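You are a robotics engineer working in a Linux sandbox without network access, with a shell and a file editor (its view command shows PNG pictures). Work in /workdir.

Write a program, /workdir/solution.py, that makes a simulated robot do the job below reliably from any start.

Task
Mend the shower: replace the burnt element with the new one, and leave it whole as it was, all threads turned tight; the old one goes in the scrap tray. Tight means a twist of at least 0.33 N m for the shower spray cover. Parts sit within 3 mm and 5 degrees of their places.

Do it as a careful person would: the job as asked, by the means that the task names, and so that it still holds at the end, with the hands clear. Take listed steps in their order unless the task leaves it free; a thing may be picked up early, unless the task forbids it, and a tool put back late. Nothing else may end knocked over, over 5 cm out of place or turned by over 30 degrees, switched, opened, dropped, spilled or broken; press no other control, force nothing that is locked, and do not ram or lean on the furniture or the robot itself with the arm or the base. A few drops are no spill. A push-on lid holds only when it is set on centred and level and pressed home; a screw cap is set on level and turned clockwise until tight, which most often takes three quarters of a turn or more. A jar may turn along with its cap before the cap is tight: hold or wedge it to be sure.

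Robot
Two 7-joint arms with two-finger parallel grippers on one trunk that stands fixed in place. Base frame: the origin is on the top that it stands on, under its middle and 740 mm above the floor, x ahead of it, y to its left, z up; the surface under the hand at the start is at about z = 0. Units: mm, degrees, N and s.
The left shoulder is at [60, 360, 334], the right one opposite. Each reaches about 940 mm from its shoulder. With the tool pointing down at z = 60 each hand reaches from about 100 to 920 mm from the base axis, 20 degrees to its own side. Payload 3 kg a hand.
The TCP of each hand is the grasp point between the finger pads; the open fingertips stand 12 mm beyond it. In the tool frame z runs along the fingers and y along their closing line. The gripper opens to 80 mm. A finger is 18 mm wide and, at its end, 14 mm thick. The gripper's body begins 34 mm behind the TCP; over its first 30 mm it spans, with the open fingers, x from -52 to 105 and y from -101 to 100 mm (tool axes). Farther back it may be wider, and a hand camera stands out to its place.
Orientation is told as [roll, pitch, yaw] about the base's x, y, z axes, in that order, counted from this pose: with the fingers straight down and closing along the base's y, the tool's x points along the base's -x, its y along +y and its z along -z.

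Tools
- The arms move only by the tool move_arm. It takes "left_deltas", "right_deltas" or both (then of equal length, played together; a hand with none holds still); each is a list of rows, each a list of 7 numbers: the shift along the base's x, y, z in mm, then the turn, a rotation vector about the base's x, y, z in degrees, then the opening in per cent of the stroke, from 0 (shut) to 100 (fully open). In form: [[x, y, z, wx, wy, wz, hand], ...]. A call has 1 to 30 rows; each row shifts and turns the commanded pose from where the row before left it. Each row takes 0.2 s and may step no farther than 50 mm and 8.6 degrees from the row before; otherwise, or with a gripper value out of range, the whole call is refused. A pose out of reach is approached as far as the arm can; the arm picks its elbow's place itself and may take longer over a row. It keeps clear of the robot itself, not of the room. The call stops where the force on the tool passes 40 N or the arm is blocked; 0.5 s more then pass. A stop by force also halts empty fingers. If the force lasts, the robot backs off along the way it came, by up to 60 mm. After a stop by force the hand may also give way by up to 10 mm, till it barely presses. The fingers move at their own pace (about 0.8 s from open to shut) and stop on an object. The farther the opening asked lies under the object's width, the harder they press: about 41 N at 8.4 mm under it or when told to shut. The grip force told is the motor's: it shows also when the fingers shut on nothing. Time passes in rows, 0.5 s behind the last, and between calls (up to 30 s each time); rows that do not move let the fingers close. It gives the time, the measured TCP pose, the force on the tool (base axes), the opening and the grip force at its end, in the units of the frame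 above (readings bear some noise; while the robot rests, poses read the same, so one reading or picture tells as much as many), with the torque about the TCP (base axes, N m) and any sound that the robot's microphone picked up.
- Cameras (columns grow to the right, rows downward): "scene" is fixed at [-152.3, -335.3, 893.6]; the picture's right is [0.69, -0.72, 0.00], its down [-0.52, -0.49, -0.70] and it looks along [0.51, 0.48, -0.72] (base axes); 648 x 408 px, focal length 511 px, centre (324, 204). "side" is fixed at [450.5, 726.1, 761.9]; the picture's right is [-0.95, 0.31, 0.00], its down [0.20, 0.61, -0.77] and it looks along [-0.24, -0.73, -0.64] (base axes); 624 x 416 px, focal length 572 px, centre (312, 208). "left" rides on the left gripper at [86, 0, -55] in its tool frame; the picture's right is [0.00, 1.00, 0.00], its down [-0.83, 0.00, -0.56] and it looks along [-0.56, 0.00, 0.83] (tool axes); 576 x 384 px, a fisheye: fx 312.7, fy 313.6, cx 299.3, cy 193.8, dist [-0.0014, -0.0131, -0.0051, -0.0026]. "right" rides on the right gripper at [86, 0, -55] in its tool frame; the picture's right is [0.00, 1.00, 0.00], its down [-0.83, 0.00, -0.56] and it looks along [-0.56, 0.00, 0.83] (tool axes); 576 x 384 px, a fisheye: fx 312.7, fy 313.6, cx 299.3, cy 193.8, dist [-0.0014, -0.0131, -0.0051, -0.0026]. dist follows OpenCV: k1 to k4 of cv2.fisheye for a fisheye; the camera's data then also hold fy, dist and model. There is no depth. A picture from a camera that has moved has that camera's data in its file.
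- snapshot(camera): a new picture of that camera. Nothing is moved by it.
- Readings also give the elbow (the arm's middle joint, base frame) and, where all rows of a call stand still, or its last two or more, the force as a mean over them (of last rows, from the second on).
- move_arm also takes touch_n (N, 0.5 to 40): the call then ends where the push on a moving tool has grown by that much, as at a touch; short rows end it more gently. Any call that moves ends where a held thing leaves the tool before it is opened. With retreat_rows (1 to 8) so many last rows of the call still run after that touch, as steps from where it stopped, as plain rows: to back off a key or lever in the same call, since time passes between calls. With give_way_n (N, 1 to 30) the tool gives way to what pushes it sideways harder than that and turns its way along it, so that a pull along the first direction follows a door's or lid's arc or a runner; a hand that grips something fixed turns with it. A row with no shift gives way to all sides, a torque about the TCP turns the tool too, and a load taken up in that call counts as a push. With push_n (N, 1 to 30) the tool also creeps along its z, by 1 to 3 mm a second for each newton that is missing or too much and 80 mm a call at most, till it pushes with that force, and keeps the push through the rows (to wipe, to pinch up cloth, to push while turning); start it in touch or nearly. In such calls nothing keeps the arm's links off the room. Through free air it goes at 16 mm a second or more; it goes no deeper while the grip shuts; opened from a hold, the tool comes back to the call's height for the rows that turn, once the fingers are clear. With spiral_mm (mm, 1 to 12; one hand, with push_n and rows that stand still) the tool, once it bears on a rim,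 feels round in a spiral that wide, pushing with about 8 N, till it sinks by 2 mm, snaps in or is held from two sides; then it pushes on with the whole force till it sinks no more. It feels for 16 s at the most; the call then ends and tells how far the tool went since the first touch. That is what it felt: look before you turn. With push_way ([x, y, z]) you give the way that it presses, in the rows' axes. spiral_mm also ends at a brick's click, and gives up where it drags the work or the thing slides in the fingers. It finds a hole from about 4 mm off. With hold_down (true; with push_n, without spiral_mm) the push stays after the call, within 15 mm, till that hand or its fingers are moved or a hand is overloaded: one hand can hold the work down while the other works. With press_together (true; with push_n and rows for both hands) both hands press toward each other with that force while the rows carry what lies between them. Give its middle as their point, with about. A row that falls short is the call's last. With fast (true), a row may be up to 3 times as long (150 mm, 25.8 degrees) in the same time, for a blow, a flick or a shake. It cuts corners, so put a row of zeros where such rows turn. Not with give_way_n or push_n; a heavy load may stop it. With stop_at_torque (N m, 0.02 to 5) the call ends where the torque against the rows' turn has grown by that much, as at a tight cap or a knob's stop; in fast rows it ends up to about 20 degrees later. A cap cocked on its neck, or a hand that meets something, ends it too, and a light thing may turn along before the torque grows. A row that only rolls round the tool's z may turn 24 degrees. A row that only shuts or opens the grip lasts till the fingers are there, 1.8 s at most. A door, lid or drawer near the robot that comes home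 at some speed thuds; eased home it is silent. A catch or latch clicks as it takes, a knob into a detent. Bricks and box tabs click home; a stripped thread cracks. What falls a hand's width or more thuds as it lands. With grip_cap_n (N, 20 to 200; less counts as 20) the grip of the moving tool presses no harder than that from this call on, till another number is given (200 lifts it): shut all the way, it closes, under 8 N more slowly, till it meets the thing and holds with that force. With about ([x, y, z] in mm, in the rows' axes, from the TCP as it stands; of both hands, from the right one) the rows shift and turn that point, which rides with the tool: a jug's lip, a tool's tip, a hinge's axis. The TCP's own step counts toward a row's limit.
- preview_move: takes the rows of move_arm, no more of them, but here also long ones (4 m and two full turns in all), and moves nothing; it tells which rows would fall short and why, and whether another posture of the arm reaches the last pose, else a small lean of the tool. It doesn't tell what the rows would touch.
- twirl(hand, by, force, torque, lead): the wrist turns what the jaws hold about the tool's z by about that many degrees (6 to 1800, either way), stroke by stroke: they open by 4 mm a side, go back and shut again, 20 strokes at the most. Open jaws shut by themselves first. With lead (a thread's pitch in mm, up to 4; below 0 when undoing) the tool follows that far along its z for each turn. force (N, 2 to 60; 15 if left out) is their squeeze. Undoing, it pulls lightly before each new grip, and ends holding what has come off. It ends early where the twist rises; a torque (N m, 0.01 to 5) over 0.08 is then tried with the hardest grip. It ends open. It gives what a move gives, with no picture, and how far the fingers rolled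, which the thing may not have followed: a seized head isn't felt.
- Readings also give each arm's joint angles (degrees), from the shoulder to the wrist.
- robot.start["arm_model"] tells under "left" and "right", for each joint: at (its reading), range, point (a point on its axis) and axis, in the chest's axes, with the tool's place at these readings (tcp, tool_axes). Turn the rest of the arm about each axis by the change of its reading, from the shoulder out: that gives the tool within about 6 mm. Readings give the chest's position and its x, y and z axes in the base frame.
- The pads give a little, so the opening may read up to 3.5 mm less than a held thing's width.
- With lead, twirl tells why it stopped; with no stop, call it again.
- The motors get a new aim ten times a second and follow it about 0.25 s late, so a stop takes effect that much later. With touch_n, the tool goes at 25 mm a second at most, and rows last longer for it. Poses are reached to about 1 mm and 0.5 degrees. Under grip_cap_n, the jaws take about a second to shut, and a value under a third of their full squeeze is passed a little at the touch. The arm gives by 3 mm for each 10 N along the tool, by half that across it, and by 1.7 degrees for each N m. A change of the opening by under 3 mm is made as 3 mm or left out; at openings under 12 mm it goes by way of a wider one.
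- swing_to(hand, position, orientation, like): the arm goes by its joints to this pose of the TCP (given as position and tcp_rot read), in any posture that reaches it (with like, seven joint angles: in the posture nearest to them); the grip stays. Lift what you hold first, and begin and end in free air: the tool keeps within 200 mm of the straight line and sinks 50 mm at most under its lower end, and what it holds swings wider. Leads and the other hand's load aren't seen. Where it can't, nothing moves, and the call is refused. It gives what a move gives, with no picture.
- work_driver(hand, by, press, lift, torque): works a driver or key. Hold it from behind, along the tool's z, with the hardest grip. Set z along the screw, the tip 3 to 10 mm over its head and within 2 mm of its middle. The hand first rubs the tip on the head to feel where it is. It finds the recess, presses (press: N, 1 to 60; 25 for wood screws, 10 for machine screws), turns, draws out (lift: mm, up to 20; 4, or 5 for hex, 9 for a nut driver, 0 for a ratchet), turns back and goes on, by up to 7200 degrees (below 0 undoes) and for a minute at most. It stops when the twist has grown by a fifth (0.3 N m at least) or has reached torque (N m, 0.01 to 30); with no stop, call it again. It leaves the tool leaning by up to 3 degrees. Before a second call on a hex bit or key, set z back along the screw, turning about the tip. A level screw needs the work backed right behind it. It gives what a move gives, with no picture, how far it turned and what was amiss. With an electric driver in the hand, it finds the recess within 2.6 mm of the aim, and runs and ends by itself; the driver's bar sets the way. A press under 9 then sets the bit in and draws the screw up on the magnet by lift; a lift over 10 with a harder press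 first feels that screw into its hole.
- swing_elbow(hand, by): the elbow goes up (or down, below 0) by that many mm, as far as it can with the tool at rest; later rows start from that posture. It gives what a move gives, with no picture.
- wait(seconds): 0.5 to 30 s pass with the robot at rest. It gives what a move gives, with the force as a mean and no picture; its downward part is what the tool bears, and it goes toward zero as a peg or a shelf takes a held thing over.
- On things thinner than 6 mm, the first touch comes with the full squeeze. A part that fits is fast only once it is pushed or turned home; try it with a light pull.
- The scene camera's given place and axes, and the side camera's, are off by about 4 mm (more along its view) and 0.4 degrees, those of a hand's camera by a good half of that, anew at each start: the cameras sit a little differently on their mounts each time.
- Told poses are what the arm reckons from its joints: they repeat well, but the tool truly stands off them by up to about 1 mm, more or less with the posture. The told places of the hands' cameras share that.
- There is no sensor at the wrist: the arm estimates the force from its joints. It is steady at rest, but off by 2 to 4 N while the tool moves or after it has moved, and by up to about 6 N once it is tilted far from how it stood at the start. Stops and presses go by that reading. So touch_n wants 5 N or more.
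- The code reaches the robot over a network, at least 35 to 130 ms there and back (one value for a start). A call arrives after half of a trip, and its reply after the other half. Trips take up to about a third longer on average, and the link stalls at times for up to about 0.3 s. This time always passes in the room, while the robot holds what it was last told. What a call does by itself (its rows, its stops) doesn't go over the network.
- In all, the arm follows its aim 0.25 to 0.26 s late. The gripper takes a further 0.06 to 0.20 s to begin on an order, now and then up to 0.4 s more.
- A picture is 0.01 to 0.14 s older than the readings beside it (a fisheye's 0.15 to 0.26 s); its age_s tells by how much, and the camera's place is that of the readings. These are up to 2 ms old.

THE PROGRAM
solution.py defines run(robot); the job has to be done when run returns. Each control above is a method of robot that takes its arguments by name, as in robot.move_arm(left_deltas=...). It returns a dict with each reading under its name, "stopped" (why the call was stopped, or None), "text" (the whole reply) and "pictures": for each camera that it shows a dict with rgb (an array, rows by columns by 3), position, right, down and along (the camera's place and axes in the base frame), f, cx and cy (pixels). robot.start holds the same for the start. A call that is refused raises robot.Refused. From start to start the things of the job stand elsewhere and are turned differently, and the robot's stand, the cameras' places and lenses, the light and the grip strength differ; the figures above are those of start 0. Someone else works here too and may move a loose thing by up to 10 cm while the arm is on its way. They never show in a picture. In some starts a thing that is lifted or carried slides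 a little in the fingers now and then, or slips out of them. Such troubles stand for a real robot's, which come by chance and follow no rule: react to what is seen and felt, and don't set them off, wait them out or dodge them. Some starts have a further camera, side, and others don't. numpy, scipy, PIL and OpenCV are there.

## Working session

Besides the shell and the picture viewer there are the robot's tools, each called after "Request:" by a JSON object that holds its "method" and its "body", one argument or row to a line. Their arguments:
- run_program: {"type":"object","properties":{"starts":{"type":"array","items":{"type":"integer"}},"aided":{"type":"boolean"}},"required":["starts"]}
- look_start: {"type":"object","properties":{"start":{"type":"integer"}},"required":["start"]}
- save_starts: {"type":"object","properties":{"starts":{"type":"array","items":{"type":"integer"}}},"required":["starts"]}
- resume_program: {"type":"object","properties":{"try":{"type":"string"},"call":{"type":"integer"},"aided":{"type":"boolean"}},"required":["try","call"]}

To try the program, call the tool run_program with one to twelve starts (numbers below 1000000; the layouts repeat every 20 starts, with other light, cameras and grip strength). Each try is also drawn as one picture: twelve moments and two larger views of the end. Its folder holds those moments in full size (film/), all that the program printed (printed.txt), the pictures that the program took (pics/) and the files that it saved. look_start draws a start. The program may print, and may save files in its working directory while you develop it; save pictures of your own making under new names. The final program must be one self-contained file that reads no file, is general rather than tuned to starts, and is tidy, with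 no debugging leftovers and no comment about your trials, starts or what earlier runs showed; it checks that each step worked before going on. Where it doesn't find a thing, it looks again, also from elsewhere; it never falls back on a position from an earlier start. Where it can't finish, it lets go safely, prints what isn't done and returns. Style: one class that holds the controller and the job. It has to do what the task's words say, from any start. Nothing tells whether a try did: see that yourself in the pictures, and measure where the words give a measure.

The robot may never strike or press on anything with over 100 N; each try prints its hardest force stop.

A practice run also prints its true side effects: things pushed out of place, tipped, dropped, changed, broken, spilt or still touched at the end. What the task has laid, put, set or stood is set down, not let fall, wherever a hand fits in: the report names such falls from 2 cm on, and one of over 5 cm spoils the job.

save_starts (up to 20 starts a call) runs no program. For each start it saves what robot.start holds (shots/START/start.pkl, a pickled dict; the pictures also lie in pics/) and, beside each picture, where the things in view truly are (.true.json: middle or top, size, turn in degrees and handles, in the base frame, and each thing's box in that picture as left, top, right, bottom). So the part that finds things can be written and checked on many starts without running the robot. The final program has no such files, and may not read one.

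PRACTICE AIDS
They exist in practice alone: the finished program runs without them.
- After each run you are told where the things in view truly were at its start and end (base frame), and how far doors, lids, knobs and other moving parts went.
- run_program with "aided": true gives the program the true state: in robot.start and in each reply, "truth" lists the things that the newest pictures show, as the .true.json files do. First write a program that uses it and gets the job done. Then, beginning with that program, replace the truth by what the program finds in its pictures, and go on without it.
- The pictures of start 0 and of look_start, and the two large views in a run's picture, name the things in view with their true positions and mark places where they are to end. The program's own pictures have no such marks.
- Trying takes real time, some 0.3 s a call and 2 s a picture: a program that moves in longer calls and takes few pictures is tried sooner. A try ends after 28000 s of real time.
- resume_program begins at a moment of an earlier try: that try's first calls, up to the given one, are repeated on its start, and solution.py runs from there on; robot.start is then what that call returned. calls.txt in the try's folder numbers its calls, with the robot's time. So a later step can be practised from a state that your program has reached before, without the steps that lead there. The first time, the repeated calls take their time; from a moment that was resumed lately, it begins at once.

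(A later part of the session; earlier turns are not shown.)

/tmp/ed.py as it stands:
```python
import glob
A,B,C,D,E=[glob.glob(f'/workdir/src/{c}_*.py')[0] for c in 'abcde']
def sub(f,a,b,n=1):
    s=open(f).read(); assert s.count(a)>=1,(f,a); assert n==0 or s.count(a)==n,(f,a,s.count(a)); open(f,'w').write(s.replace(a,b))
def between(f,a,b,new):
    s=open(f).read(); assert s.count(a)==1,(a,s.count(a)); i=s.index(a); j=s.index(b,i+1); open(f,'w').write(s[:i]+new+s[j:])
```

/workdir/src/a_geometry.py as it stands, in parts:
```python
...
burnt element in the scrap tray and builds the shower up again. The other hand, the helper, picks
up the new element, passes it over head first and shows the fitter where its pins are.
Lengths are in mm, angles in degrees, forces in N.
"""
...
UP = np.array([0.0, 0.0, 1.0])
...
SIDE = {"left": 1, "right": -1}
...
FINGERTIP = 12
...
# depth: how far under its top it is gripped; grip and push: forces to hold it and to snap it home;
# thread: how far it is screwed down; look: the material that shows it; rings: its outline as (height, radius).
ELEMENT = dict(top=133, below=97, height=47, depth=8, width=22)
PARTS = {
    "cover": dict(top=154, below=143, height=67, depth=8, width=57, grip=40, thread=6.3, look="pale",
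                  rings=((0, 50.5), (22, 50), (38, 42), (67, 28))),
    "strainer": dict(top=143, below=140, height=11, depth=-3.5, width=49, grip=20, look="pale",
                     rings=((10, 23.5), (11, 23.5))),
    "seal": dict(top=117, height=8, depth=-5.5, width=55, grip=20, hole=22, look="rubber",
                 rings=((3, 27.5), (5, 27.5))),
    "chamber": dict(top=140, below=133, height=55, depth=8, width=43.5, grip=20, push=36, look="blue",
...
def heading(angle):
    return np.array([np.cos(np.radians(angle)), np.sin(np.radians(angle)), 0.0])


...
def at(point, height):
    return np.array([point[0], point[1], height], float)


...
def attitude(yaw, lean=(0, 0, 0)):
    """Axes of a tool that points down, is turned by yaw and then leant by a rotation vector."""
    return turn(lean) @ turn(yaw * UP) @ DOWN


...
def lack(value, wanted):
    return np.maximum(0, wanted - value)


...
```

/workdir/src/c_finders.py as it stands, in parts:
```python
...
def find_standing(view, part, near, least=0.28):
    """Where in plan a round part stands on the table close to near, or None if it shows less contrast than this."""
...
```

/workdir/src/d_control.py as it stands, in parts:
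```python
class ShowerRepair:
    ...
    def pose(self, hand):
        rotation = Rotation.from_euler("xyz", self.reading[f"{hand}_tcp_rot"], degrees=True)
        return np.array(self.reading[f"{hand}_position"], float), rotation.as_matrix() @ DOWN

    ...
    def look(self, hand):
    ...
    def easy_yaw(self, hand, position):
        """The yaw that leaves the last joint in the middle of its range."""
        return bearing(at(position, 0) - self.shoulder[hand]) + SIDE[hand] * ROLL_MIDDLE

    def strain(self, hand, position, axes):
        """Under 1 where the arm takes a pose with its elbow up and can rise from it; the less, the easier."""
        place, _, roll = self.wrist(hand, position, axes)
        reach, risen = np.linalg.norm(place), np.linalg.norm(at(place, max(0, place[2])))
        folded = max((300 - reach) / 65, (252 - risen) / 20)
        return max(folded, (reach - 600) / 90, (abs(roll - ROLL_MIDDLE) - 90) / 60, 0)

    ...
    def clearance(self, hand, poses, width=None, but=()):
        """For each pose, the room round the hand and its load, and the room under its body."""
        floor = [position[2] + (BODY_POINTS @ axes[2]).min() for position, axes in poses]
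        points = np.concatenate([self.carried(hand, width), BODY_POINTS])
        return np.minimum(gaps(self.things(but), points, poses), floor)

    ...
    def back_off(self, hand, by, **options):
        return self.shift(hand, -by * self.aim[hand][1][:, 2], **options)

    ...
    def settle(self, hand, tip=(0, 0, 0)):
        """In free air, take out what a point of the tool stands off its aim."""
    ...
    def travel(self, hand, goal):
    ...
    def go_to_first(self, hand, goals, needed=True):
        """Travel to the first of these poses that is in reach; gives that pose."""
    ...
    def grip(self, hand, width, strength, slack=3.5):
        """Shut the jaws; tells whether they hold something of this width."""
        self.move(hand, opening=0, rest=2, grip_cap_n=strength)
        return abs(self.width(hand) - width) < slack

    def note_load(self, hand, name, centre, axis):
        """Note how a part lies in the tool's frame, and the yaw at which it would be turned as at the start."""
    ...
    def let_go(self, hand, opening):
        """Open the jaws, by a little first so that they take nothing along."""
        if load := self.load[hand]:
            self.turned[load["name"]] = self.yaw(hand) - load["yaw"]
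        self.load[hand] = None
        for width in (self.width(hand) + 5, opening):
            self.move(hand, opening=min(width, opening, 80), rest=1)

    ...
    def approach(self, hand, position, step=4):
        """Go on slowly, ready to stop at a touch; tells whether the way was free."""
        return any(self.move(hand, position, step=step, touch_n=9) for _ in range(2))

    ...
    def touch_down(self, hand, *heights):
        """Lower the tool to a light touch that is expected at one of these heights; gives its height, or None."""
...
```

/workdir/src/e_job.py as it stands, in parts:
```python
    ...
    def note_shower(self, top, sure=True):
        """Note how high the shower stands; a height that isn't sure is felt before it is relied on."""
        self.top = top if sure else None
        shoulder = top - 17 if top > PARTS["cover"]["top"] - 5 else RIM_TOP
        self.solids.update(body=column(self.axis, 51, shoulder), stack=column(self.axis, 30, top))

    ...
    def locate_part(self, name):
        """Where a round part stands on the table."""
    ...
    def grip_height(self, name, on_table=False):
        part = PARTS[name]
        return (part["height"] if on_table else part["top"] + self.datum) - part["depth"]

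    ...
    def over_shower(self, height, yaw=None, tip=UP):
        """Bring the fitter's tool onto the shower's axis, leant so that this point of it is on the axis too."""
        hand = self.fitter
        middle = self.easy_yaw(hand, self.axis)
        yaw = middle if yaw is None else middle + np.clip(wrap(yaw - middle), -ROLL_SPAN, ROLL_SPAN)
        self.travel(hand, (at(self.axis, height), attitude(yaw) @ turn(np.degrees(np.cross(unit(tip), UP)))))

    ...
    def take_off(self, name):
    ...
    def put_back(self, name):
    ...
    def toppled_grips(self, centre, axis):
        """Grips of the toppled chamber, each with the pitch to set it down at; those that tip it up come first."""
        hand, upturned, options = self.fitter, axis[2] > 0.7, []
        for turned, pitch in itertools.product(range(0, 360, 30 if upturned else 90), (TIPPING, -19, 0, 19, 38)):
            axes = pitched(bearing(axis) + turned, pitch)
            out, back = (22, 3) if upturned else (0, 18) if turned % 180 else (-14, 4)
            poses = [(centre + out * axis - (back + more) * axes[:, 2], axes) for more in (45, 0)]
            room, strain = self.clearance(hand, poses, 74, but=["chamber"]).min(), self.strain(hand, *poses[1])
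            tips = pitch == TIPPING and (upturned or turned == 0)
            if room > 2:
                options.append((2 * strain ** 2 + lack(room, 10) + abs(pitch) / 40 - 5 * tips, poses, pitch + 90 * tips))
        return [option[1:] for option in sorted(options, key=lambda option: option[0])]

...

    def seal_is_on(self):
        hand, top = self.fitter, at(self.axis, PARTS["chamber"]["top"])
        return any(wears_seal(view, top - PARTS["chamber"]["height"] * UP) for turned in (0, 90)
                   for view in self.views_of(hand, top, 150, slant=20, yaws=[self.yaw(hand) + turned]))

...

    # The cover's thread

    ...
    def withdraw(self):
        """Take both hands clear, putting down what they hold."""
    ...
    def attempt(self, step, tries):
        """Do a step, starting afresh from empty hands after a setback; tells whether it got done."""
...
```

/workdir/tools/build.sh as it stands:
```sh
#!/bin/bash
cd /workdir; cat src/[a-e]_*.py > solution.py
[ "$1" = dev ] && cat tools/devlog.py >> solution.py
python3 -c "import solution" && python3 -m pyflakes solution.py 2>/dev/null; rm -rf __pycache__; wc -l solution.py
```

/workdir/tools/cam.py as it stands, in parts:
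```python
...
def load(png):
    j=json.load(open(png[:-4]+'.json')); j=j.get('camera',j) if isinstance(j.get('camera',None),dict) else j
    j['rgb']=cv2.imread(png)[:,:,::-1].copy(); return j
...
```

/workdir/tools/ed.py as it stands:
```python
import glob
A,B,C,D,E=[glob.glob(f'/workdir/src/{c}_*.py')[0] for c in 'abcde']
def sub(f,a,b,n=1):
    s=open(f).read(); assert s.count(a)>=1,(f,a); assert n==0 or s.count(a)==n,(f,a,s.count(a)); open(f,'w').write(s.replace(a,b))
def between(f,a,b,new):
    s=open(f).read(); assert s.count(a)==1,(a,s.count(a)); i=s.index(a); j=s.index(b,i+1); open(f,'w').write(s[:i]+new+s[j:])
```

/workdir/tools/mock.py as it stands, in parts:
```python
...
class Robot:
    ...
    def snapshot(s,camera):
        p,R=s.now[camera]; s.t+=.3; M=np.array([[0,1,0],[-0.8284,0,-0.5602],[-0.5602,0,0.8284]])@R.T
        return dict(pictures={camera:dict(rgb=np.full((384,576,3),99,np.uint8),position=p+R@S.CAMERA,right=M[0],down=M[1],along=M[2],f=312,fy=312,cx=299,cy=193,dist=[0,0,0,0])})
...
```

```bash
cd /workdir; cat > /tmp/e.py <<'EOF'
exec(open('/workdir/tools/ed.py').read())
sub(A, '''    "seal": dict(top=117, height=8, depth=-5.5, width=55, grip=20, hole=22, look="rubber",
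                 rings=((3, 27.5), (5, 27.5))),''', '''    "seal": dict(top=117, height=8, depth=-7.5, width=4.7, grip=20, hole=22, look="rubber",
                 rings=((0, 27.5), (8, 27.5))),''')
sub(A, '''# thread: how far it is screwed down; look: the material that shows it; rings: its outline as (height, radius).''',
 '''# width: where it is gripped; thread: how far it is screwed down; look: the material that shows it;
# rings: its outline as (height, radius); hole: the radius of its opening.''')
between(E, "    def seal_is_on(self):", "    # The cover's thread", '''    def pick_seal(self):
        """Take the seal from the table by its wall, so that it stays round."""
        hand, part = self.fitter, PARTS["seal"]
        place = at(self.locate_part("seal"), self.grip_height("seal", on_table=True))
        out = part["rings"][0][1] - part["width"] / 2
        poses = [(place + side * out * heading(yaw + 90), attitude(yaw))
                 for yaw in range(0, 360, 15) for side in SIDE.values()]
        costs = lack(self.clearance(hand, poses, 22, but=["seal"]), 14) + [self.strain(hand, *pose) for pose in poses]
        self.opening[hand] = 22
        above, _ = self.go_to_first(hand, [(poses[i][0] + 28 * UP, poses[i][1]) for i in np.argsort(costs)])
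        self.settle(hand)
        gripped = self.approach(hand, above - 28 * UP) and self.grip(hand, part["width"], part["grip"], slack=2)
        if not gripped or (seen := find_standing(self.look(hand), part, place)) is None:
            raise RuntimeError("the seal was not gripped")
        position, axes = self.pose(hand)
        self.note_load(hand, "seal", axes.T @ (at(seen, part["height"] / 2) - position), UP)

    def seal_sits(self):
        """Stroke down the chamber's neck, twice crosswise; tells whether the fingertips end on a seal that is flat."""
        hand, flat = self.fitter, PARTS["seal"]["top"] + self.datum + FINGERTIP
        self.opening[hand] = PARTS["chamber"]["width"] + 5.5
        for turned in (-45, 45):
            self.over_shower(flat + 40, self.easy_yaw(hand, self.axis) + turned)
            self.settle(hand)
            touched = self.touch_down(hand, flat)
        return touched is not None and abs(touched - flat) < 2

    def fit_seal(self):
        """A seal that has come off is set over the chamber's neck till the inner finger touches, and let slide."""
        if "seal" not in self.places or self.seal_sits():
            return
        hand, height = self.fitter, PARTS["chamber"]["top"] + self.datum + FINGERTIP
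        self.pick_seal()
        axes, centre = attitude(self.easy_yaw(hand, self.axis)), self.load[hand]["centre"]
        self.travel(hand, (at(at(self.axis, 0) - axes @ centre, height + 9), axes))
        self.settle(hand, centre)
        self.touch_down(hand, height)
        self.let_go(hand, 16)
        self.back_off(hand, 16)
        if not self.seal_sits():
            raise RuntimeError("the seal is not on the chamber")

''')
EOF
python3 /tmp/e.py
cat > exp/top2.py <<'EOF'
def body(job):
    job.note_shower(133); job.places['chamber'] = np.array([337., 26.]); job.solids.pop('chamber', None)
    job.withdraw()
    job.take_overview()
    for what, step in [('chamber', lambda: job.take_off('chamber')),
                       ('back', lambda: job.put_back('chamber')), ('seal', job.fit_seal)]:
        ok = job.attempt(step, 5 if what == 'chamber' else 2)
        print(what, ok, job.robot.n)
        if not ok: break
    job.look(job.fitter)
EOF
python3 tools/resume.py 044 154 149 exp/top2.py
```

```text
1819 solution.py
left 0.19999999999998863 ['left', 'right', 'trunk', 'body', 'stack', 'leaflet', 'plate', 'cheeks', 'pipe', 'wires', 'left wire', 'right wires', 'tray', 'rest', 'studs', 'new element', 'cover', 'strainer']
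```

Request:
{"method": "resume_program", "body": {
  "try": "044_start154",
  "call": 149,
  "aided": true
}}

```text
start 154: the program ran to its end; ended at 631 s after 308 calls; force stops 0; side effects: pe seal is still touched; picture: runs/057_start154/film.png
truly, at the start (base frame, mm): new element middle [128.0, -46.0, 12.0], turned 136.0 degrees; shower spray cover middle [225.0, -50.0, 121.0], turned -90.0 degrees; scrap top [210.0, 135.0, 4.0], turned -90.0 degrees; electric shower leaflet middle [507.0, 57.0, 133.0], turned -108.0 degrees
truly, at the end (base frame, mm): red shower seal middle [225.0, -51.0, 113.0], turned -127.0 degrees; shower strainer middle [360.0, -240.0, 6.0], turned -85.0 degrees; new element middle [128.0, -46.0, 12.0], turned 136.0 degrees; blue heating chamber middle [225.0, -50.0, 113.0], turned -49.0 degrees; shower spray cover middle [501.0, 480.0, 34.0], turned -92.0 degrees; burnt element middle [225.0, -50.0, 110.0], turned -90.0 degrees; scrap top [210.0, 135.0, 4.0], turned -90.0 degrees; scrap tray middle [210.0, 135.0, 15.0], turned -90.0 degrees; electric shower leaflet middle [507.0, 57.0, 133.0], turned -108.0 degrees
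Setback: the chamber had toppled
Setback: the chamber had toppled
chamber True 158
back True 224
seal True 306
t 630.8 calls 308
```

```bash
cd /workdir; awk '/fit_seal/{f=1} f' runs/057_start154/log.txt | grep -v "arc(\|approach" | sed 's/ J\[.*\] / /; s/^ *T .*\(red seal [^;]*\);.*/   \1/' | cut -c1-170 | awk '/pick_seal/{f=1} f' | head -90
```

```text
    pick_seal()
      locate_part(seal)
        views_of(left, [400.7 106.7 8.0], 150, slant=20)
          #252 move_ l n2  t565 [225.4,-50.1,170.0] [-0.1,-0.1,-68.1] F[-0.9,0.2,-1.4] w48.9 g0.1 
          #253 move_ l n7  t568 [410.8,95.6,140.4] [-0.1,1.8,-48.2] F[-0.6,0.0,1.4] w48.9 g0.1 
          #254 move_ l n1  t568 [410.9,95.6,140.5] [-0.1,1.8,-48.2] F[-0.59,-0.04,1.37] w48.9 g0.1 
          #255 snap left
   red seal [370,66,4] y-15 t180
        views_of -> (<view>)
        find_standing(<view>, {top:117,height:8,depth:-7.50,width:4.70,grip:20,hole:22,look:rubber,rings:((0, 27.50), (8, 27.50))}, [400.7 106.7])
          outline ([405.9 101.5], 0.07)
        views_of(left, [400.7 106.7 0.00], 240)
          #257 move_ l n4  t570 [439.9,62.2,240.6] [0.2,22.0,-47.9] F[1.6,0.5,-0.1] w48.9 g0.0 
          #258 move_ l n1  t571 [440.0,62.2,240.5] [0.2,22.0,-47.9] F[1.49,0.24,0.2] w48.9 g0.2 
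          #259 snap left
   red seal [370,66,4] y-15 t180
        views_of -> (<view>)
        loose_things((<view>), rubber, 27.50, 5.60, hole=22) -> ([370.7 66.6 5.6], [230.2 100.0 5.6])
        views_of(left, [370.7 66.6 8.0], 150, slant=20)
          #261 move_ l n4  t573 [386.8,48.0,112.2] [0.0,2.1,-48.2] F[1.2,0.4,-0.2] w48.9 g0.0 
          #262 move_ l n1  t574 [386.9,48.1,112.2] [-0.1,2.0,-48.2] F[1.23,0.46,-0.41] w48.9 g0.0 
          #263 snap left
   red seal [370,66,4] y-15 t180
        views_of -> (<view>)
        find_standing(<view>, {top:117,height:8,depth:-7.50,width:4.70,grip:20,hole:22,look:rubber,rings:((0, 27.50), (8, 27.50))}, [370.7 66.6 5.6])
          outline ([370.6 66.3], 0.82)
        find_standing -> [370.6 66.3]
      locate_part -> [370.6 66.3]
      #265 move_ l n7  t576 [371.1,91.0,91.8] [-0.1,0.3,0.1] F[1.2,0.4,1.4] w22.4 g0.0 
      #266 move_ l n2  t578 [371.4,91.0,42.9] [0.0,0.3,0.2] F[-0.7,0.5,-0.4] w22.4 g0.1 
      #267 move_ l n1  t578 [370.1,91.4,43.9] [0.0,0.2,0.2] F[-0.6,0.4,-0.4] w22.4 g0.0 
      #268 move_ l n1  t579 [370.3,91.4,43.6] [0.0,0.3,0.2] F[-0.9,0.5,-0.3] w22.4 g0.0 
        #269 move_ l n7 touch_n=9 t582 [371.2,92.0,16.1] [0.0,0.2,0.2] F[0.3,0.2,0.2] w22.4 g0.2 
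      grip(left, 4.70, 20, slack=2)
        #270 move_ l n3 grip_cap_n=20 t584 [371.1,92.0,16.0] [0.0,0.3,0.1] F[0.25,0.25,0.22] w4.3 g19.9 
      grip -> True
      #271 move_ l n1  t585 [371.1,92.0,16.0] [0.0,0.2,0.1] F[0.21,0.28,0.26] w4.3 g20.3 
      #272 snap left
   red seal [371,67,4] y-14 t180
      find_standing(<view>, {top:117,height:8,depth:-7.50,width:4.70,grip:20,hole:22,look:rubber,rings:((0, 27.50), (8, 27.50))}, [370.6 66.3 15.5])
        outline ([371.2 67.8], 0.95)
      find_standing -> [371.2 67.8]
    #273 move_ l n2  t586 [370.5,92.6,95.0] [0.1,0.2,0.2] F[0.2,-0.3,-0.6] w4.3 g20.7 
       held red shower seal [370.0, 68.0, 83.0] t180
    #274 move_ l n14  t590 [248.7,-32.7,181.4] [0.1,-0.1,-105.4] F[-0.4,2.0,-0.1] w4.3 g20.1 
       held red shower seal [225.0, -26.0, 169.0] t180
    #275 move_ l n1  t590 [247.3,-60.3,181.7] [0.1,0.0,-113.1] F[0.7,0.4,-1.1] w4.3 g19.7 
       held red shower seal [225.0, -51.0, 170.0] t180
    #276 move_ l n1  t591 [247.1,-59.3,161.4] [0.0,0.0,-112.9] F[1.1,-0.3,-0.7] w4.3 g19.9 
       held red shower seal [224.0, -50.0, 149.0] t180
    touch_down(left, 152.20)
        #277 move_ l n2 touch_n=9 t592 [246.9,-59.6,155.2] [0.0,0.0,-112.9] F[0.0,-0.2,0.5] w4.3 g20.5 
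           held red shower seal [224.0, -50.0, 143.0] t180
      press(left, 146.20, 4.50)
        #278 move_ l n3  t593 [246.9,-59.6,155.4] [0.0,0.0,-112.9] F[0.06,-0.24,0.55] w4.6 g20.2 
           held red shower seal [224.0, -50.0, 143.0] t180
        #279 move_ l n3  t595 [246.9,-59.3,153.7] [0.0,0.0,-112.9] F[0.27,0.01,0.51] w4.6 g20.3 
           held red shower seal [224.0, -50.0, 142.0] t180
        #280 move_ l n3  t596 [246.9,-59.5,152.1] [0.0,0.0,-112.9] F[-0.17,-0.3,0.87] w4.6 g19.7 
           held red shower seal [224.0, -50.0, 140.0] t180
        #281 move_ l n3  t597 [247.0,-59.6,152.0] [0.0,0.0,-112.9] F[-0.45,-0.04,3.36] w4.6 g20.3 
           held red shower seal [225.0, -50.0, 140.0] t180
        #282 move_ l n3  t598 [247.0,-59.7,151.8] [0.0,0.0,-112.9] F[-1.56,2.33,9.14] w4.6 g20.6 
           held red shower seal [225.0, -50.0, 140.0] t180
      press -> (8.59, False)
      #283 move_ l n1  t599 [247.0,-59.7,152.0] [0.0,0.0,-112.9] F[-0.3,-0.4,1.7] w4.6 g20.3 
         held red shower seal [225.0, -50.0, 140.0] t180
    touch_down -> 151.80
    #284 move_ l n2  t600 [247.0,-59.6,152.0] [0.0,0.0,-112.9] F[-0.71,-0.32,1.64] w8.9 g0.1 
    #285 move_ l n2  t601 [247.0,-59.6,152.0] [0.0,0.0,-112.9] F[-0.56,-0.59,1.23] w15.9 g0.0 
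    #286 move_ l n1  t602 [246.9,-59.6,167.7] [0.0,0.0,-112.9] F[0.7,-0.5,0.4] w15.9 g0.1 
    seal_sits()
      over_shower(169.20, -158.14)
        #287 move_ l n6  t604 [224.8,-50.6,168.8] [0.2,-0.1,-158.4] F[0.5,-0.8,0.6] w48.9 g0.1 
      touch_down(left, 129.20)
          #288 move_ l n13 touch_n=9 t607 [224.7,-50.7,132.6] [0.1,-0.1,-158.2] F[-1.7,1.0,2.1] w48.9 g0.0 
        press(left, 123.20, 4.50)
          #289 move_ l n3  t608 [224.7,-50.7,132.7] [0.1,-0.1,-158.2] F[-1.72,0.94,2.08] w48.9 g0.0 
          #290 move_ l n3  t610 [224.7,-50.6,131.0] [0.1,-0.1,-158.2] F[-1.31,0.32,1.47] w48.9 g0.1 
          #291 move_ l n3  t611 [224.8,-50.7,129.5] [0.1,-0.1,-158.2] F[-1.04,0.84,1.34] w48.9 g0.1 
          #292 move_ l n3  t612 [224.9,-50.8,129.1] [0.0,-0.1,-158.2] F[-1.6,1.33,3.77] w49.1 g0.3 
          #293 move_ l n3  t613 [224.9,-50.8,129.1] [0.0,-0.1,-158.2] F[-2.09,2.43,6.8] w49.1 g1.0 
        press -> (4.72, False)
        #294 move_ l n1  t614 [224.9,-50.8,129.2] [0.1,-0.1,-158.2] F[-1.2,0.6,1.8] w48.9 g0.1 
      touch_down -> 129.10
      over_shower(169.20, -68.14)
        #295 move_ l n2  t615 [224.1,-50.9,177.9] [0.2,-0.1,-158.2] F[0.5,-0.2,-3.4] w48.9 g0.0 
        #296 move_ l n12  t618 [224.8,-51.0,180.9] [0.2,0.0,-68.1] F[0.6,1.4,0.4] w48.9 g0.1 
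        #297 move_ l n1  t619 [224.4,-50.7,169.5] [0.2,0.0,-68.3] F[0.1,0.4,1.2] w48.9 g0.0 
      #298 move_ l n1  t620 [224.5,-50.7,169.6] [0.2,0.0,-68.3] F[0.0,0.5,1.2] w48.9 g0.1 
```

View /workdir/runs/057_start154/film.png

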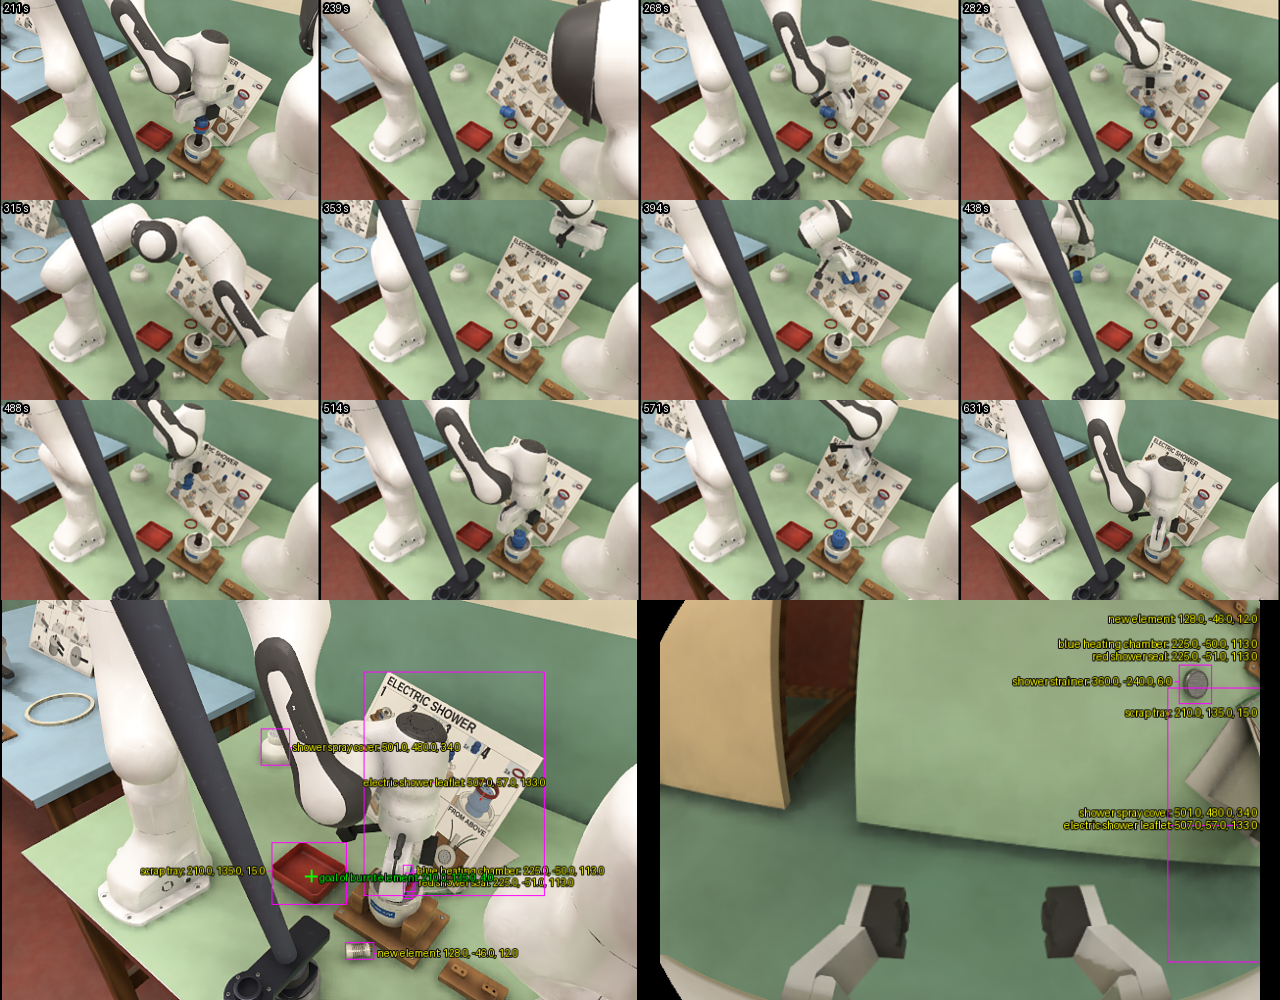

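```bash
cd /workdir; tools/build.sh; awk 'length>120{print FILENAME": "FNR": "length}' src/*.py; cat tools/mock.py | head -80
```

```text
1741 solution.py
src/e_job.py: 345: 121
"""A crude stand-in for the robot, to shake out slips of the pen: python3 tools/mock.py layout slip_rate seed"""
import sys, random, numpy as np, importlib.util
sys.path.insert(0,'/workdir/tools'); from data import truth
spec=importlib.util.spec_from_file_location('solution','/workdir/solution.py'); S=importlib.util.module_from_spec(spec); spec.loader.exec_module(S)
from scipy.spatial.transform import Rotation as Rot
L,RATE,SEED=int(sys.argv[1]),float(sys.argv[2]),int(sys.argv[3]); random.seed(SEED)
T=truth(L); P=S.PARTS; UP=S.UP; at=S.at
AX=np.array(T['shower spray cover']['centre'][:2],float); TRAY=AX+[-15,185]
class Robot:
    class Refused(Exception): pass
    def __init__(s):
        s.t=0; s.n=0; s.cmd={h:(np.array([640.,250*d,400]),S.attitude(0)) for h,d in S.SIDE.items()}; s.now=dict(s.cmd)
        s.w=dict.fromkeys(S.SIDE,80.); s.held=dict.fromkeys(S.SIDE); s.j={h:s.est(h) for h in S.SIDE}; s.F=dict.fromkeys(S.SIDE,0.)
        s.stack=['burnt element','chamber','strainer','cover']; s.rise=0; s.loose=0
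        e=T['new element']; s.table={'new element':(at(e['centre'],11.5),S.heading(e['yaw']+90+180*(SEED%2)))}
        s.start=dict(s.reply(),**{'chest position':[0,0,334],'arm_model':{h:{'point':[None,np.array([60,360*d,0.])]} for h,d in S.SIDE.items()}})
    def est(s,h):
        p,R=s.cmd[h]; return S.SIDE[h]*(S.yaw_and_lean(R)[0]-S.bearing(p-207*R[:,2]-[60,360*S.SIDE[h],0]))
    def top(s): return (P[s.stack[-1]]['top']+s.rise*(s.stack[-1]=='cover')+s.loose) if s.stack else 92
    def reply(s,**k):
        r=dict(t=s.t,stopped=None,text='',heard=None); r.update(k)
        for h,(p,R) in s.now.items():
            r.update({h+'_position':p.round(1).tolist(),h+'_tcp_rot':Rot.from_matrix(R@S.DOWN).as_euler('xyz',degrees=True).round(1).tolist(),h+'_wrist_force':[0,0,s.F[h]],h+'_gripper_width':s.w[h],h+'_grasp_force':0,h+'_elbow':[60,360*S.SIDE[h],650],h+'_joint angles':[0]*6+[s.j[h]]})
        return r
    def preview_move(s,**k): return dict(text='every row is in reach')
    def snapshot(s,camera):
        p,R=s.now[camera]; s.t+=.3; M=np.array([[0,1,0],[-0.8284,0,-0.5602],[-0.5602,0,0.8284]])@R.T
        return dict(pictures={camera:dict(rgb=np.full((384,576,3),99,np.uint8),position=p+R@S.CAMERA,right=M[0],down=M[1],along=M[2],f=312,fy=312,cx=299,cy=193,dist=[0,0,0,0])})
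    def twirl(s,hand,**k): s.rise=0; s.t+=25; s.held[hand]=None; s.w[hand]=70; return s.reply(stopped='the twist rose to the torque asked for')
    def release(s,h,drop=False):
        name=s.held[h]; s.held[h]=None; p,R=s.now[h]
        if name in s.stack or name in s.held.values(): return
        if S.apart(p,AX)<5 and name!='burnt element': s.stack.append(name); s.rise=6.3; s.loose=1.4*('push' in P[name] and not s.snapped)
        else:
            c=p+R@s.rel[0]; a=R@s.rel[1]
            if S.apart(c,AX)<110: c=c+[130,0,0]
            s.table[name]=(at(c,11.5),S.heading(S.bearing(a)))
    def move_arm(s,touch_n=None,grip_cap_n=None,stop_at_torque=None,**k):
        (key,rows),=k.items(); h=key[:-7]; heard=None; s.t+=.6; s.n+=1; assert 1<=len(rows)<=30
        for r in rows:
            w=np.array(r[3:6]); p,R=s.cmd[h]; assert all(type(v) is float for v in r),r
            if np.linalg.norm(r[:3])>50 or np.linalg.norm(w)>(24 if np.linalg.norm(np.cross(w,R[:,2]))<.5 else 8.6) or not 0<=r[6]<=100: print('ROW',r); raise SystemExit
            s.t+=.2; before=s.est(h); p,R=s.cmd[h]=(p+r[:3],S.turn(w)@R); s.j[h]+=S.wrap(s.est(h)-before)
            if not -209<s.j[h]<119 and abs(R[2,2])>.9: print('J7',h,round(s.j[h]),p.round())
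            name=s.held[h]; near=S.apart(p,AX)<5; low,high=-99,9999
            if name in s.stack:
                if name=='cover': s.rise=min(6.3,s.rise+w[2]/180)
                if name=='cover' and s.rise<6: low=high=s.z0+(s.rise-s.r0)
                elif p[2]>s.z0+8: s.stack.pop(); s.loose=0; s.snapped=False
            elif name and near: low=P[name]['top']-P[name]['depth']+P[name].get('thread',0)+1.4*('push' in P[name] and not s.snapped)
            elif name: low=P[name]['height']-P[name]['depth'] if 'rings' in P[name] else 4*(S.apart(p,TRAY)<50)-(S.element_points(*s.rel)@R[2]).min()
            elif near and s.w[h]<10: low=s.top()+12
            q=at(p,np.clip(p[2],low,high)); s.F[h]=3.3*(q[2]-p[2]); s.now[h]=(q,R)
            if near and s.F[h]>22:
                if name and 'push' in P[name] and not s.snapped: s.snapped=True; heard='snap'
                elif not name and s.loose: s.loose=0; heard='snap'
            if s.F[h]>(touch_n or 40): s.cmd[h]=s.now[h]; s.F[h]=0; return s.reply(stopped='touch')
            want=r[6]*.8
            if name and want>s.w[h]+1: s.release(h); name=None
            elif name and name not in s.stack and q[2]>low+3 and random.random()<RATE: print('   (slip)',name,q.round()); s.release(h); s.w[h]=0; s.cmd[h]=s.now[h]; return s.reply(stopped='left the tool')
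            if not name:
                got=None
                if want<5 and s.w[h]>25:
                    o=[x for x in S.SIDE if x!=h][0]
                    if near and s.stack and q[2]-12<s.top(): got=s.stack[-1]; s.z0=q[2]; s.r0=s.rise; s.rel=(12.5*UP,UP)
                    elif s.held[o] and np.linalg.norm(s.now[o][0]-q)<40: got=s.held[o]; s.rel=(12.5*UP,UP)
                    for n,(c,a) in list(s.table.items()):
                        if S.apart(c,q)<24 and q[2]<70: got=n; s.rel=(R.T@(c-q),R.T@a) if 'rings' not in P[n] else (0*UP,UP); del s.table[n]
                s.held[h]=got; s.snapped=False
                s.w[h]=want if not got else 46 if 'element' in got and abs(s.rel[1][1])>.8 else P[got]['width']
        return s.reply(heard=heard)
R=Robot()
S.past_the_hand=lambda *a:None; S.without=lambda v,*a:v
S.find_shower=lambda v:AX.copy(); S.find_leaflet=lambda v:S.block((AX[0]+335,48),0,(100,230),270,slope=2.0)
S.find_cradle=lambda v,a:dict(plate=S.block(a,0,(64,86),15),cheeks=S.block(a,0,(42,72),67),pipe=S.block(a+[70,0],0,(36,11),68))
S.find_board=lambda v,name,*a:(TRAY,0) if name=='red' else (AX+[-31,-176],0)
S.loose_things=lambda v,look,*a,**k:[at(c,14) for n,(c,_) in R.table.items() if P[n]['look']==look]
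S.spray_holes=lambda v,t:t; S.fit_mount=lambda *a:(np.zeros(6),AX.copy(),0)
S.find_standing=lambda v,part,near,least=0:next((c[:2] for n,(c,_) in R.table.items() if P[n] is part and S.apart(c,near)<15),None)
S.find_lying=lambda v,look,near,solids,reach=20:next(((c,a,1) for n,(c,a) in R.table.items() if 'element' in n and P[n]['look']==look and S.apart(c,near)<reach),None)
```

```bash
cd /workdir; sed -n '81,100p' tools/mock.py; cat > /tmp/e.py <<'EOF'
exec(open('/workdir/tools/ed.py').read())
sub(E, '''                options.append((2 * strain ** 2 + lack(room, 10) + abs(pitch) / 40 - 5 * tips, poses, pitch + 90 * tips))''',
'''                cost = 2 * strain ** 2 + lack(room, 10) + abs(pitch) / 40 - 5 * tips
                options.append((cost, poses, pitch + 90 * tips))''')
sub(A, '''up the new element, passes it over head first and shows the fitter where its pins are.
''', '''up the new element, passes it over head first and shows the fitter where its pins are. After a
setback, such as a part that slips or has been moved, the step starts afresh from empty hands.
''')
EOF
python3 /tmp/e.py; grep -q wears_seal tools/mock.py || sed -i 's/^S.spray_holes=/S.wears_seal=lambda *a:True; S.find_toppled=lambda *a:None\nS.spray_holes=/' tools/mock.py; tools/build.sh; for a in "0 0 1" "7 0.01 2" "14 0.02 3"; do (timeout 280 python3 -u tools/mock.py $a 2>&1 | tail -6 | cut -c1-150 > /tmp/m_${a// /_}.txt) & done; wait; tail -n 7 /tmp/m_*.txt; nproc
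```

```text
S.find_pair=lambda *a:(np.array([.3,.8]),80.)
S.sample=lambda v,name,g:1.*(name=='seen')+(name=='red')*(1-S.in_all(v,name,g))
S.in_any=lambda v,name,g:((g[...,0]>0)&((g[...,0]<AX[0]+230)|(abs(g[...,1]-48)>260))&(g[...,0]<700)&(abs(g[...,1])<680))*1.
S.in_all=lambda v,name,g:(np.linalg.norm(g[...,:2]-R.table.get('burnt element',(np.zeros(3),))[0][:2],axis=-1)<12)*1.
import traceback; S.ValueError=type("Never",(Exception,),{})
S.run(R); print('layout',L,'t',round(R.t),'calls',R.n,R.stack,R.rise,{n:c[:2].round().tolist() for n,(c,_) in R.table.items()},'tray',TRAY)
1743 solution.py
==> /tmp/m_0_0_1.txt <==
The shower is mended.
layout 0 t 592 calls 380 ['new element', 'chamber', 'strainer', 'cover'] 0 {'burnt element': [260.0, 185.0]} tray [260. 185.]

==> /tmp/m_14_0.02_3.txt <==
   (slip) new element [232. -55. 164.]
Setback: the new element slipped out of the left hand
   (slip) new element [266. -75. 165.]
Setback: the new element slipped out of the left hand
   (slip) new element [ 420. -128.  222.]
Setback: the new element slipped out of the left hand

==> /tmp/m_7_0.01_2.txt <==
   (slip) new element [365. 145. 100.]
Setback: the new element slipped out of the right hand
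   (slip) cover [292. -10. 221.]
Setback: the cover slipped out of the right hand
The shower is mended.
layout 7 t 732 calls 469 ['new element', 'chamber', 'strainer', 'cover'] 0 {'burnt element': [260.0, 185.0]} tray [260. 185.]
2
```

```bash
cd /workdir; cp -r src src_057; tools/build.sh dev; df -h /workdir | tail -1
```

```text
1821 solution.py
/dev/vda        252G  3.0G   79G   4% /
```

Request:
{"method": "run_program", "body": {
  "starts": [113,127,132,154,174,180,181,183,185,186,187,194]
}}

```text
start 113: the program ran to its end; ended at 824 s after 572 calls; force stops 0; side effects: none; picture: runs/058_start113/film.png
truly, at the start (base frame, mm): new element middle [348.0, -38.0, 12.0], turned 109.0 degrees; shower spray cover middle [275.0, 100.0, 121.0], turned -90.0 degrees; scrap top [260.0, 285.0, 4.0], turned -90.0 degrees; electric shower leaflet middle [541.0, 50.0, 133.0], turned -108.0 degrees
truly, at the end (base frame, mm): new element middle [275.0, 100.0, 110.0], turned -90.0 degrees; shower spray cover middle [275.0, 100.0, 121.0], turned -62.0 degrees; burnt element middle [247.0, 265.0, 16.0], turned 159.0 degrees; scrap top [260.0, 285.0, 4.0], turned -90.0 degrees
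The shower is mended.
t 824.1 calls 572

start 127: the program ran to its end; ended at 872 s after 601 calls; force stops 0; side effects: none; picture: runs/058_start127/film.png
truly, at the start (base frame, mm): new element middle [242.0, 114.0, 11.0], turned 90.0 degrees; shower spray cover middle [275.0, 0.0, 121.0], turned -90.0 degrees; scrap top [260.0, 185.0, 4.0], turned -90.0 degrees; electric shower leaflet middle [566.0, -8.0, 133.0], turned -89.0 degrees
truly, at the end (base frame, mm): new element middle [275.0, 0.0, 110.0], turned 93.0 degrees; shower spray cover middle [275.0, 0.0, 121.0], turned -32.0 degrees; burnt element middle [264.0, 190.0, 16.0], turned 113.0 degrees; scrap top [260.0, 190.0, 4.0], turned -91.0 degrees
Setback: the strainer is no longer where it was seen
The shower is mended.
t 872.0 calls 601

start 132: the program ran to its end; ended at 991 s after 670 calls; force stops 0; side effects: none; picture: runs/058_start132/film.png
truly, at the start (base frame, mm): new element middle [56.0, -147.0, 12.0], turned -57.0 degrees; shower spray cover middle [175.0, 0.0, 121.0], turned -90.0 degrees; scrap top [160.0, 185.0, 4.0], turned -90.0 degrees; electric shower leaflet middle [514.0, -91.0, 133.0], turned -98.0 degrees
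truly, at the end (base frame, mm): shower strainer middle [175.0, 1.0, 138.0], turned -90.0 degrees; new element middle [175.0, 0.0, 110.0], turned -89.0 degrees; shower spray cover middle [175.0, 0.0, 121.0], turned -54.0 degrees; burnt element middle [174.0, 182.0, 15.0], turned -65.0 degrees; scrap top [160.0, 185.0, 4.0], turned -90.0 degrees
Setback: the cover is no longer where it was seen
Setback: the cover is no longer where it was seen
The shower is mended.
t 991.4 calls 670

start 154: the program ran to its end; ended at 909 s after 586 calls; force stops 0; side effects: none; picture: runs/058_start154/film.png
truly, at the start (base frame, mm): new element middle [128.0, -46.0, 12.0], turned 136.0 degrees; shower spray cover middle [225.0, -50.0, 121.0], turned -90.0 degrees; scrap top [210.0, 135.0, 4.0], turned -90.0 degrees; electric shower leaflet middle [507.0, 57.0, 133.0], turned -108.0 degrees
truly, at the end (base frame, mm): new element middle [225.0, -50.0, 110.0], turned 89.0 degrees; shower spray cover middle [225.0, -50.0, 121.0], turned -35.0 degrees; burnt element middle [215.0, 134.0, 16.0], turned 106.0 degrees; scrap top [210.0, 135.0, 4.0], turned -90.0 degrees
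The shower is mended.
t 908.8 calls 586

start 174: the program ran to its end; ended at 846 s after 580 calls; force stops 1, the hardest at 40 N; side effects: none; picture: runs/058_start174/film.png
truly, at the start (base frame, mm): new element middle [128.0, -46.0, 12.0], turned 136.0 degrees; shower spray cover middle [225.0, -50.0, 121.0], turned -90.0 degrees; scrap top [210.0, 135.0, 4.0], turned -90.0 degrees; electric shower leaflet middle [507.0, 57.0, 133.0], turned -108.0 degrees
truly, at the end (base frame, mm): new element middle [225.0, -50.0, 110.0], turned 90.0 degrees; shower spray cover middle [225.0, -50.0, 121.0], turned -30.0 degrees; burnt element middle [215.0, 136.0, 16.0], turned 107.0 degrees; scrap top [210.0, 135.0, 4.0], turned -90.0 degrees
The shower is mended.
t 845.7 calls 580

start 180: the program ran to its end; ended at 794 s after 537 calls; force stops 0; side effects: none; picture: runs/058_start180/film.png
truly, at the start (base frame, mm): new element middle [339.0, -185.0, 12.0], turned 160.0 degrees; shower spray cover middle [275.0, 0.0, 121.0], turned -90.0 degrees; scrap top [260.0, 185.0, 4.0], turned -90.0 degrees; electric shower leaflet middle [489.0, -133.0, 133.0], turned -104.0 degrees
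truly, at the end (base frame, mm): red shower seal middle [274.0, -1.0, 113.0], turned -91.0 degrees; shower strainer middle [275.0, 0.0, 138.0], turned -91.0 degrees; new element middle [275.0, 0.0, 110.0], turned -94.0 degrees; blue heating chamber middle [275.0, 0.0, 113.0], turned -91.0 degrees; shower spray cover middle [275.0, 0.0, 121.0], turned -31.0 degrees; burnt element middle [267.0, 179.0, 16.0], turned -70.0 degrees; scrap top [260.0, 185.0, 4.0], turned -90.0 degrees
The shower is mended.
t 793.6 calls 537

start 181: the program ran to its end; ended at 706 s after 486 calls; force stops 0; side effects: none; picture: runs/058_start181/film.png
truly, at the start (base frame, mm): new element middle [304.0, -244.0, 12.0], turned -52.0 degrees; shower spray cover middle [275.0, 0.0, 121.0], turned -90.0 degrees; scrap top [260.0, 185.0, 4.0], turned -90.0 degrees; electric shower leaflet middle [604.0, 23.0, 133.0], turned -91.0 degrees
truly, at the end (base frame, mm): shower strainer middle [276.0, 0.0, 138.0], turned -90.0 degrees; new element middle [275.0, 0.0, 110.0], turned 91.0 degrees; blue heating chamber middle [275.0, 0.0, 113.0], turned -91.0 degrees; shower spray cover middle [275.0, 0.0, 121.0], turned -30.0 degrees; burnt element middle [267.0, 180.0, 16.0], turned -71.0 degrees; scrap top [260.0, 185.0, 4.0], turned -90.0 degrees
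The shower is mended.
t 706.2 calls 486

start 183: the program ran to its end; ended at 1120 s after 850 calls; force stops 1, the hardest at 40 N; side effects: none; picture: runs/058_start183/film.png
truly, at the start (base frame, mm): new element middle [175.0, -62.0, 12.0], turned 70.0 degrees; shower spray cover middle [275.0, 100.0, 121.0], turned -90.0 degrees; scrap top [260.0, 285.0, 4.0], turned -90.0 degrees; electric shower leaflet middle [527.0, 131.0, 133.0], turned -99.0 degrees
truly, at the end (base frame, mm): red shower seal middle [275.0, 101.0, 114.0], turned -86.0 degrees; shower strainer middle [541.0, -300.0, 6.0], turned -145.0 degrees; new element middle [275.0, 100.0, 110.0], turned -88.0 degrees; blue heating chamber middle [275.0, 100.0, 114.0], turned -83.0 degrees; shower spray cover middle [501.0, -480.0, 34.0], turned 79.0 degrees; burnt element middle [282.0, 291.0, 15.0], turned -56.0 degrees; scrap top [260.0, 285.0, 4.0], turned -90.0 degrees
Setback: the chamber was not found standing
Setback: the chamber was not found standing
Setback: the chamber was not found standing
Setback: the chamber was not found standing
Setback: the chamber was not found standing
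Setback: the chamber was not found standing
Setback: the chamber was not found standing
Setback: the chamber was not found standing
Setback: the chamber was not found standing
Not done: put back the chamber; have the seal on the chamber; put back the strainer; screw on the cover.
t 1119.7 calls 850

start 185: the program ran to its end; ended at 850 s after 570 calls; force stops 0; side effects: none; picture: runs/058_start185/film.png
truly, at the start (base frame, mm): new element middle [279.0, 14.0, 11.0], turned 90.0 degrees; shower spray cover middle [275.0, -100.0, 121.0], turned -90.0 degrees; scrap top [260.0, 85.0, 4.0], turned -90.0 degrees; electric shower leaflet middle [577.0, -40.0, 133.0], turned -70.0 degrees
truly, at the end (base frame, mm): shower spray cover middle [275.0, -100.0, 121.0], turned -71.0 degrees; burnt element middle [268.0, 96.0, 16.0], turned 105.0 degrees; scrap top [260.0, 89.0, 4.0], turned -90.0 degrees
The shower is mended.
t 850.5 calls 570

start 186: the program ran to its end; ended at 859 s after 582 calls; force stops 0; side effects: none; picture: runs/058_start186/film.png
truly, at the start (base frame, mm): new element middle [227.0, -140.0, 19.0], turned -117.0 degrees; shower spray cover middle [275.0, 100.0, 121.0], turned -90.0 degrees; scrap top [260.0, 285.0, 4.0], turned -90.0 degrees; electric shower leaflet middle [631.0, 231.0, 133.0], turned -97.0 degrees
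truly, at the end (base frame, mm): red shower seal middle [275.0, 100.0, 113.0], turned -89.0 degrees; new element middle [275.0, 100.0, 110.0], turned -91.0 degrees; blue heating chamber middle [275.0, 100.0, 113.0], turned -89.0 degrees; shower spray cover middle [275.0, 100.0, 121.0], turned -55.0 degrees; burnt element middle [281.0, 269.0, 15.0], turned -59.0 degrees; scrap top [260.0, 285.0, 4.0], turned -90.0 degrees
Setback: the strainer slipped out of the right hand
The shower is mended.
t 858.9 calls 582

start 187: the program ran to its end; ended at 874 s after 575 calls; force stops 0; side effects: none; picture: runs/058_start187/film.png
truly, at the start (base frame, mm): new element middle [242.0, 114.0, 11.0], turned 90.0 degrees; shower spray cover middle [275.0, 0.0, 121.0], turned -90.0 degrees; scrap top [260.0, 185.0, 4.0], turned -90.0 degrees; electric shower leaflet middle [566.0, -8.0, 133.0], turned -89.0 degrees
truly, at the end (base frame, mm): new element middle [275.0, 0.0, 110.0], turned 90.0 degrees; shower spray cover middle [275.0, 0.0, 121.0], turned -33.0 degrees; burnt element middle [268.0, 199.0, 16.0], turned 111.0 degrees; scrap top [260.0, 188.0, 4.0], turned -91.0 degrees
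The shower is mended.
t 873.5 calls 575

start 194: the program ran to its end; ended at 833 s after 564 calls; force stops 1, the hardest at 40 N; side effects: none; picture: runs/058_start194/film.png
truly, at the start (base frame, mm): new element middle [128.0, -46.0, 12.0], turned 136.0 degrees; shower spray cover middle [225.0, -50.0, 121.0], turned -90.0 degrees; scrap top [210.0, 135.0, 4.0], turned -90.0 degrees; electric shower leaflet middle [507.0, 57.0, 133.0], turned -108.0 degrees
truly, at the end (base frame, mm): new element middle [225.0, -50.0, 110.0], turned 87.0 degrees; shower spray cover middle [225.0, -50.0, 121.0], turned -32.0 degrees; burnt element middle [218.0, 144.0, 16.0], turned -74.0 degrees; scrap top [210.0, 135.0, 4.0], turned -90.0 degrees
The shower is mended.
t 832.5 calls 564
```

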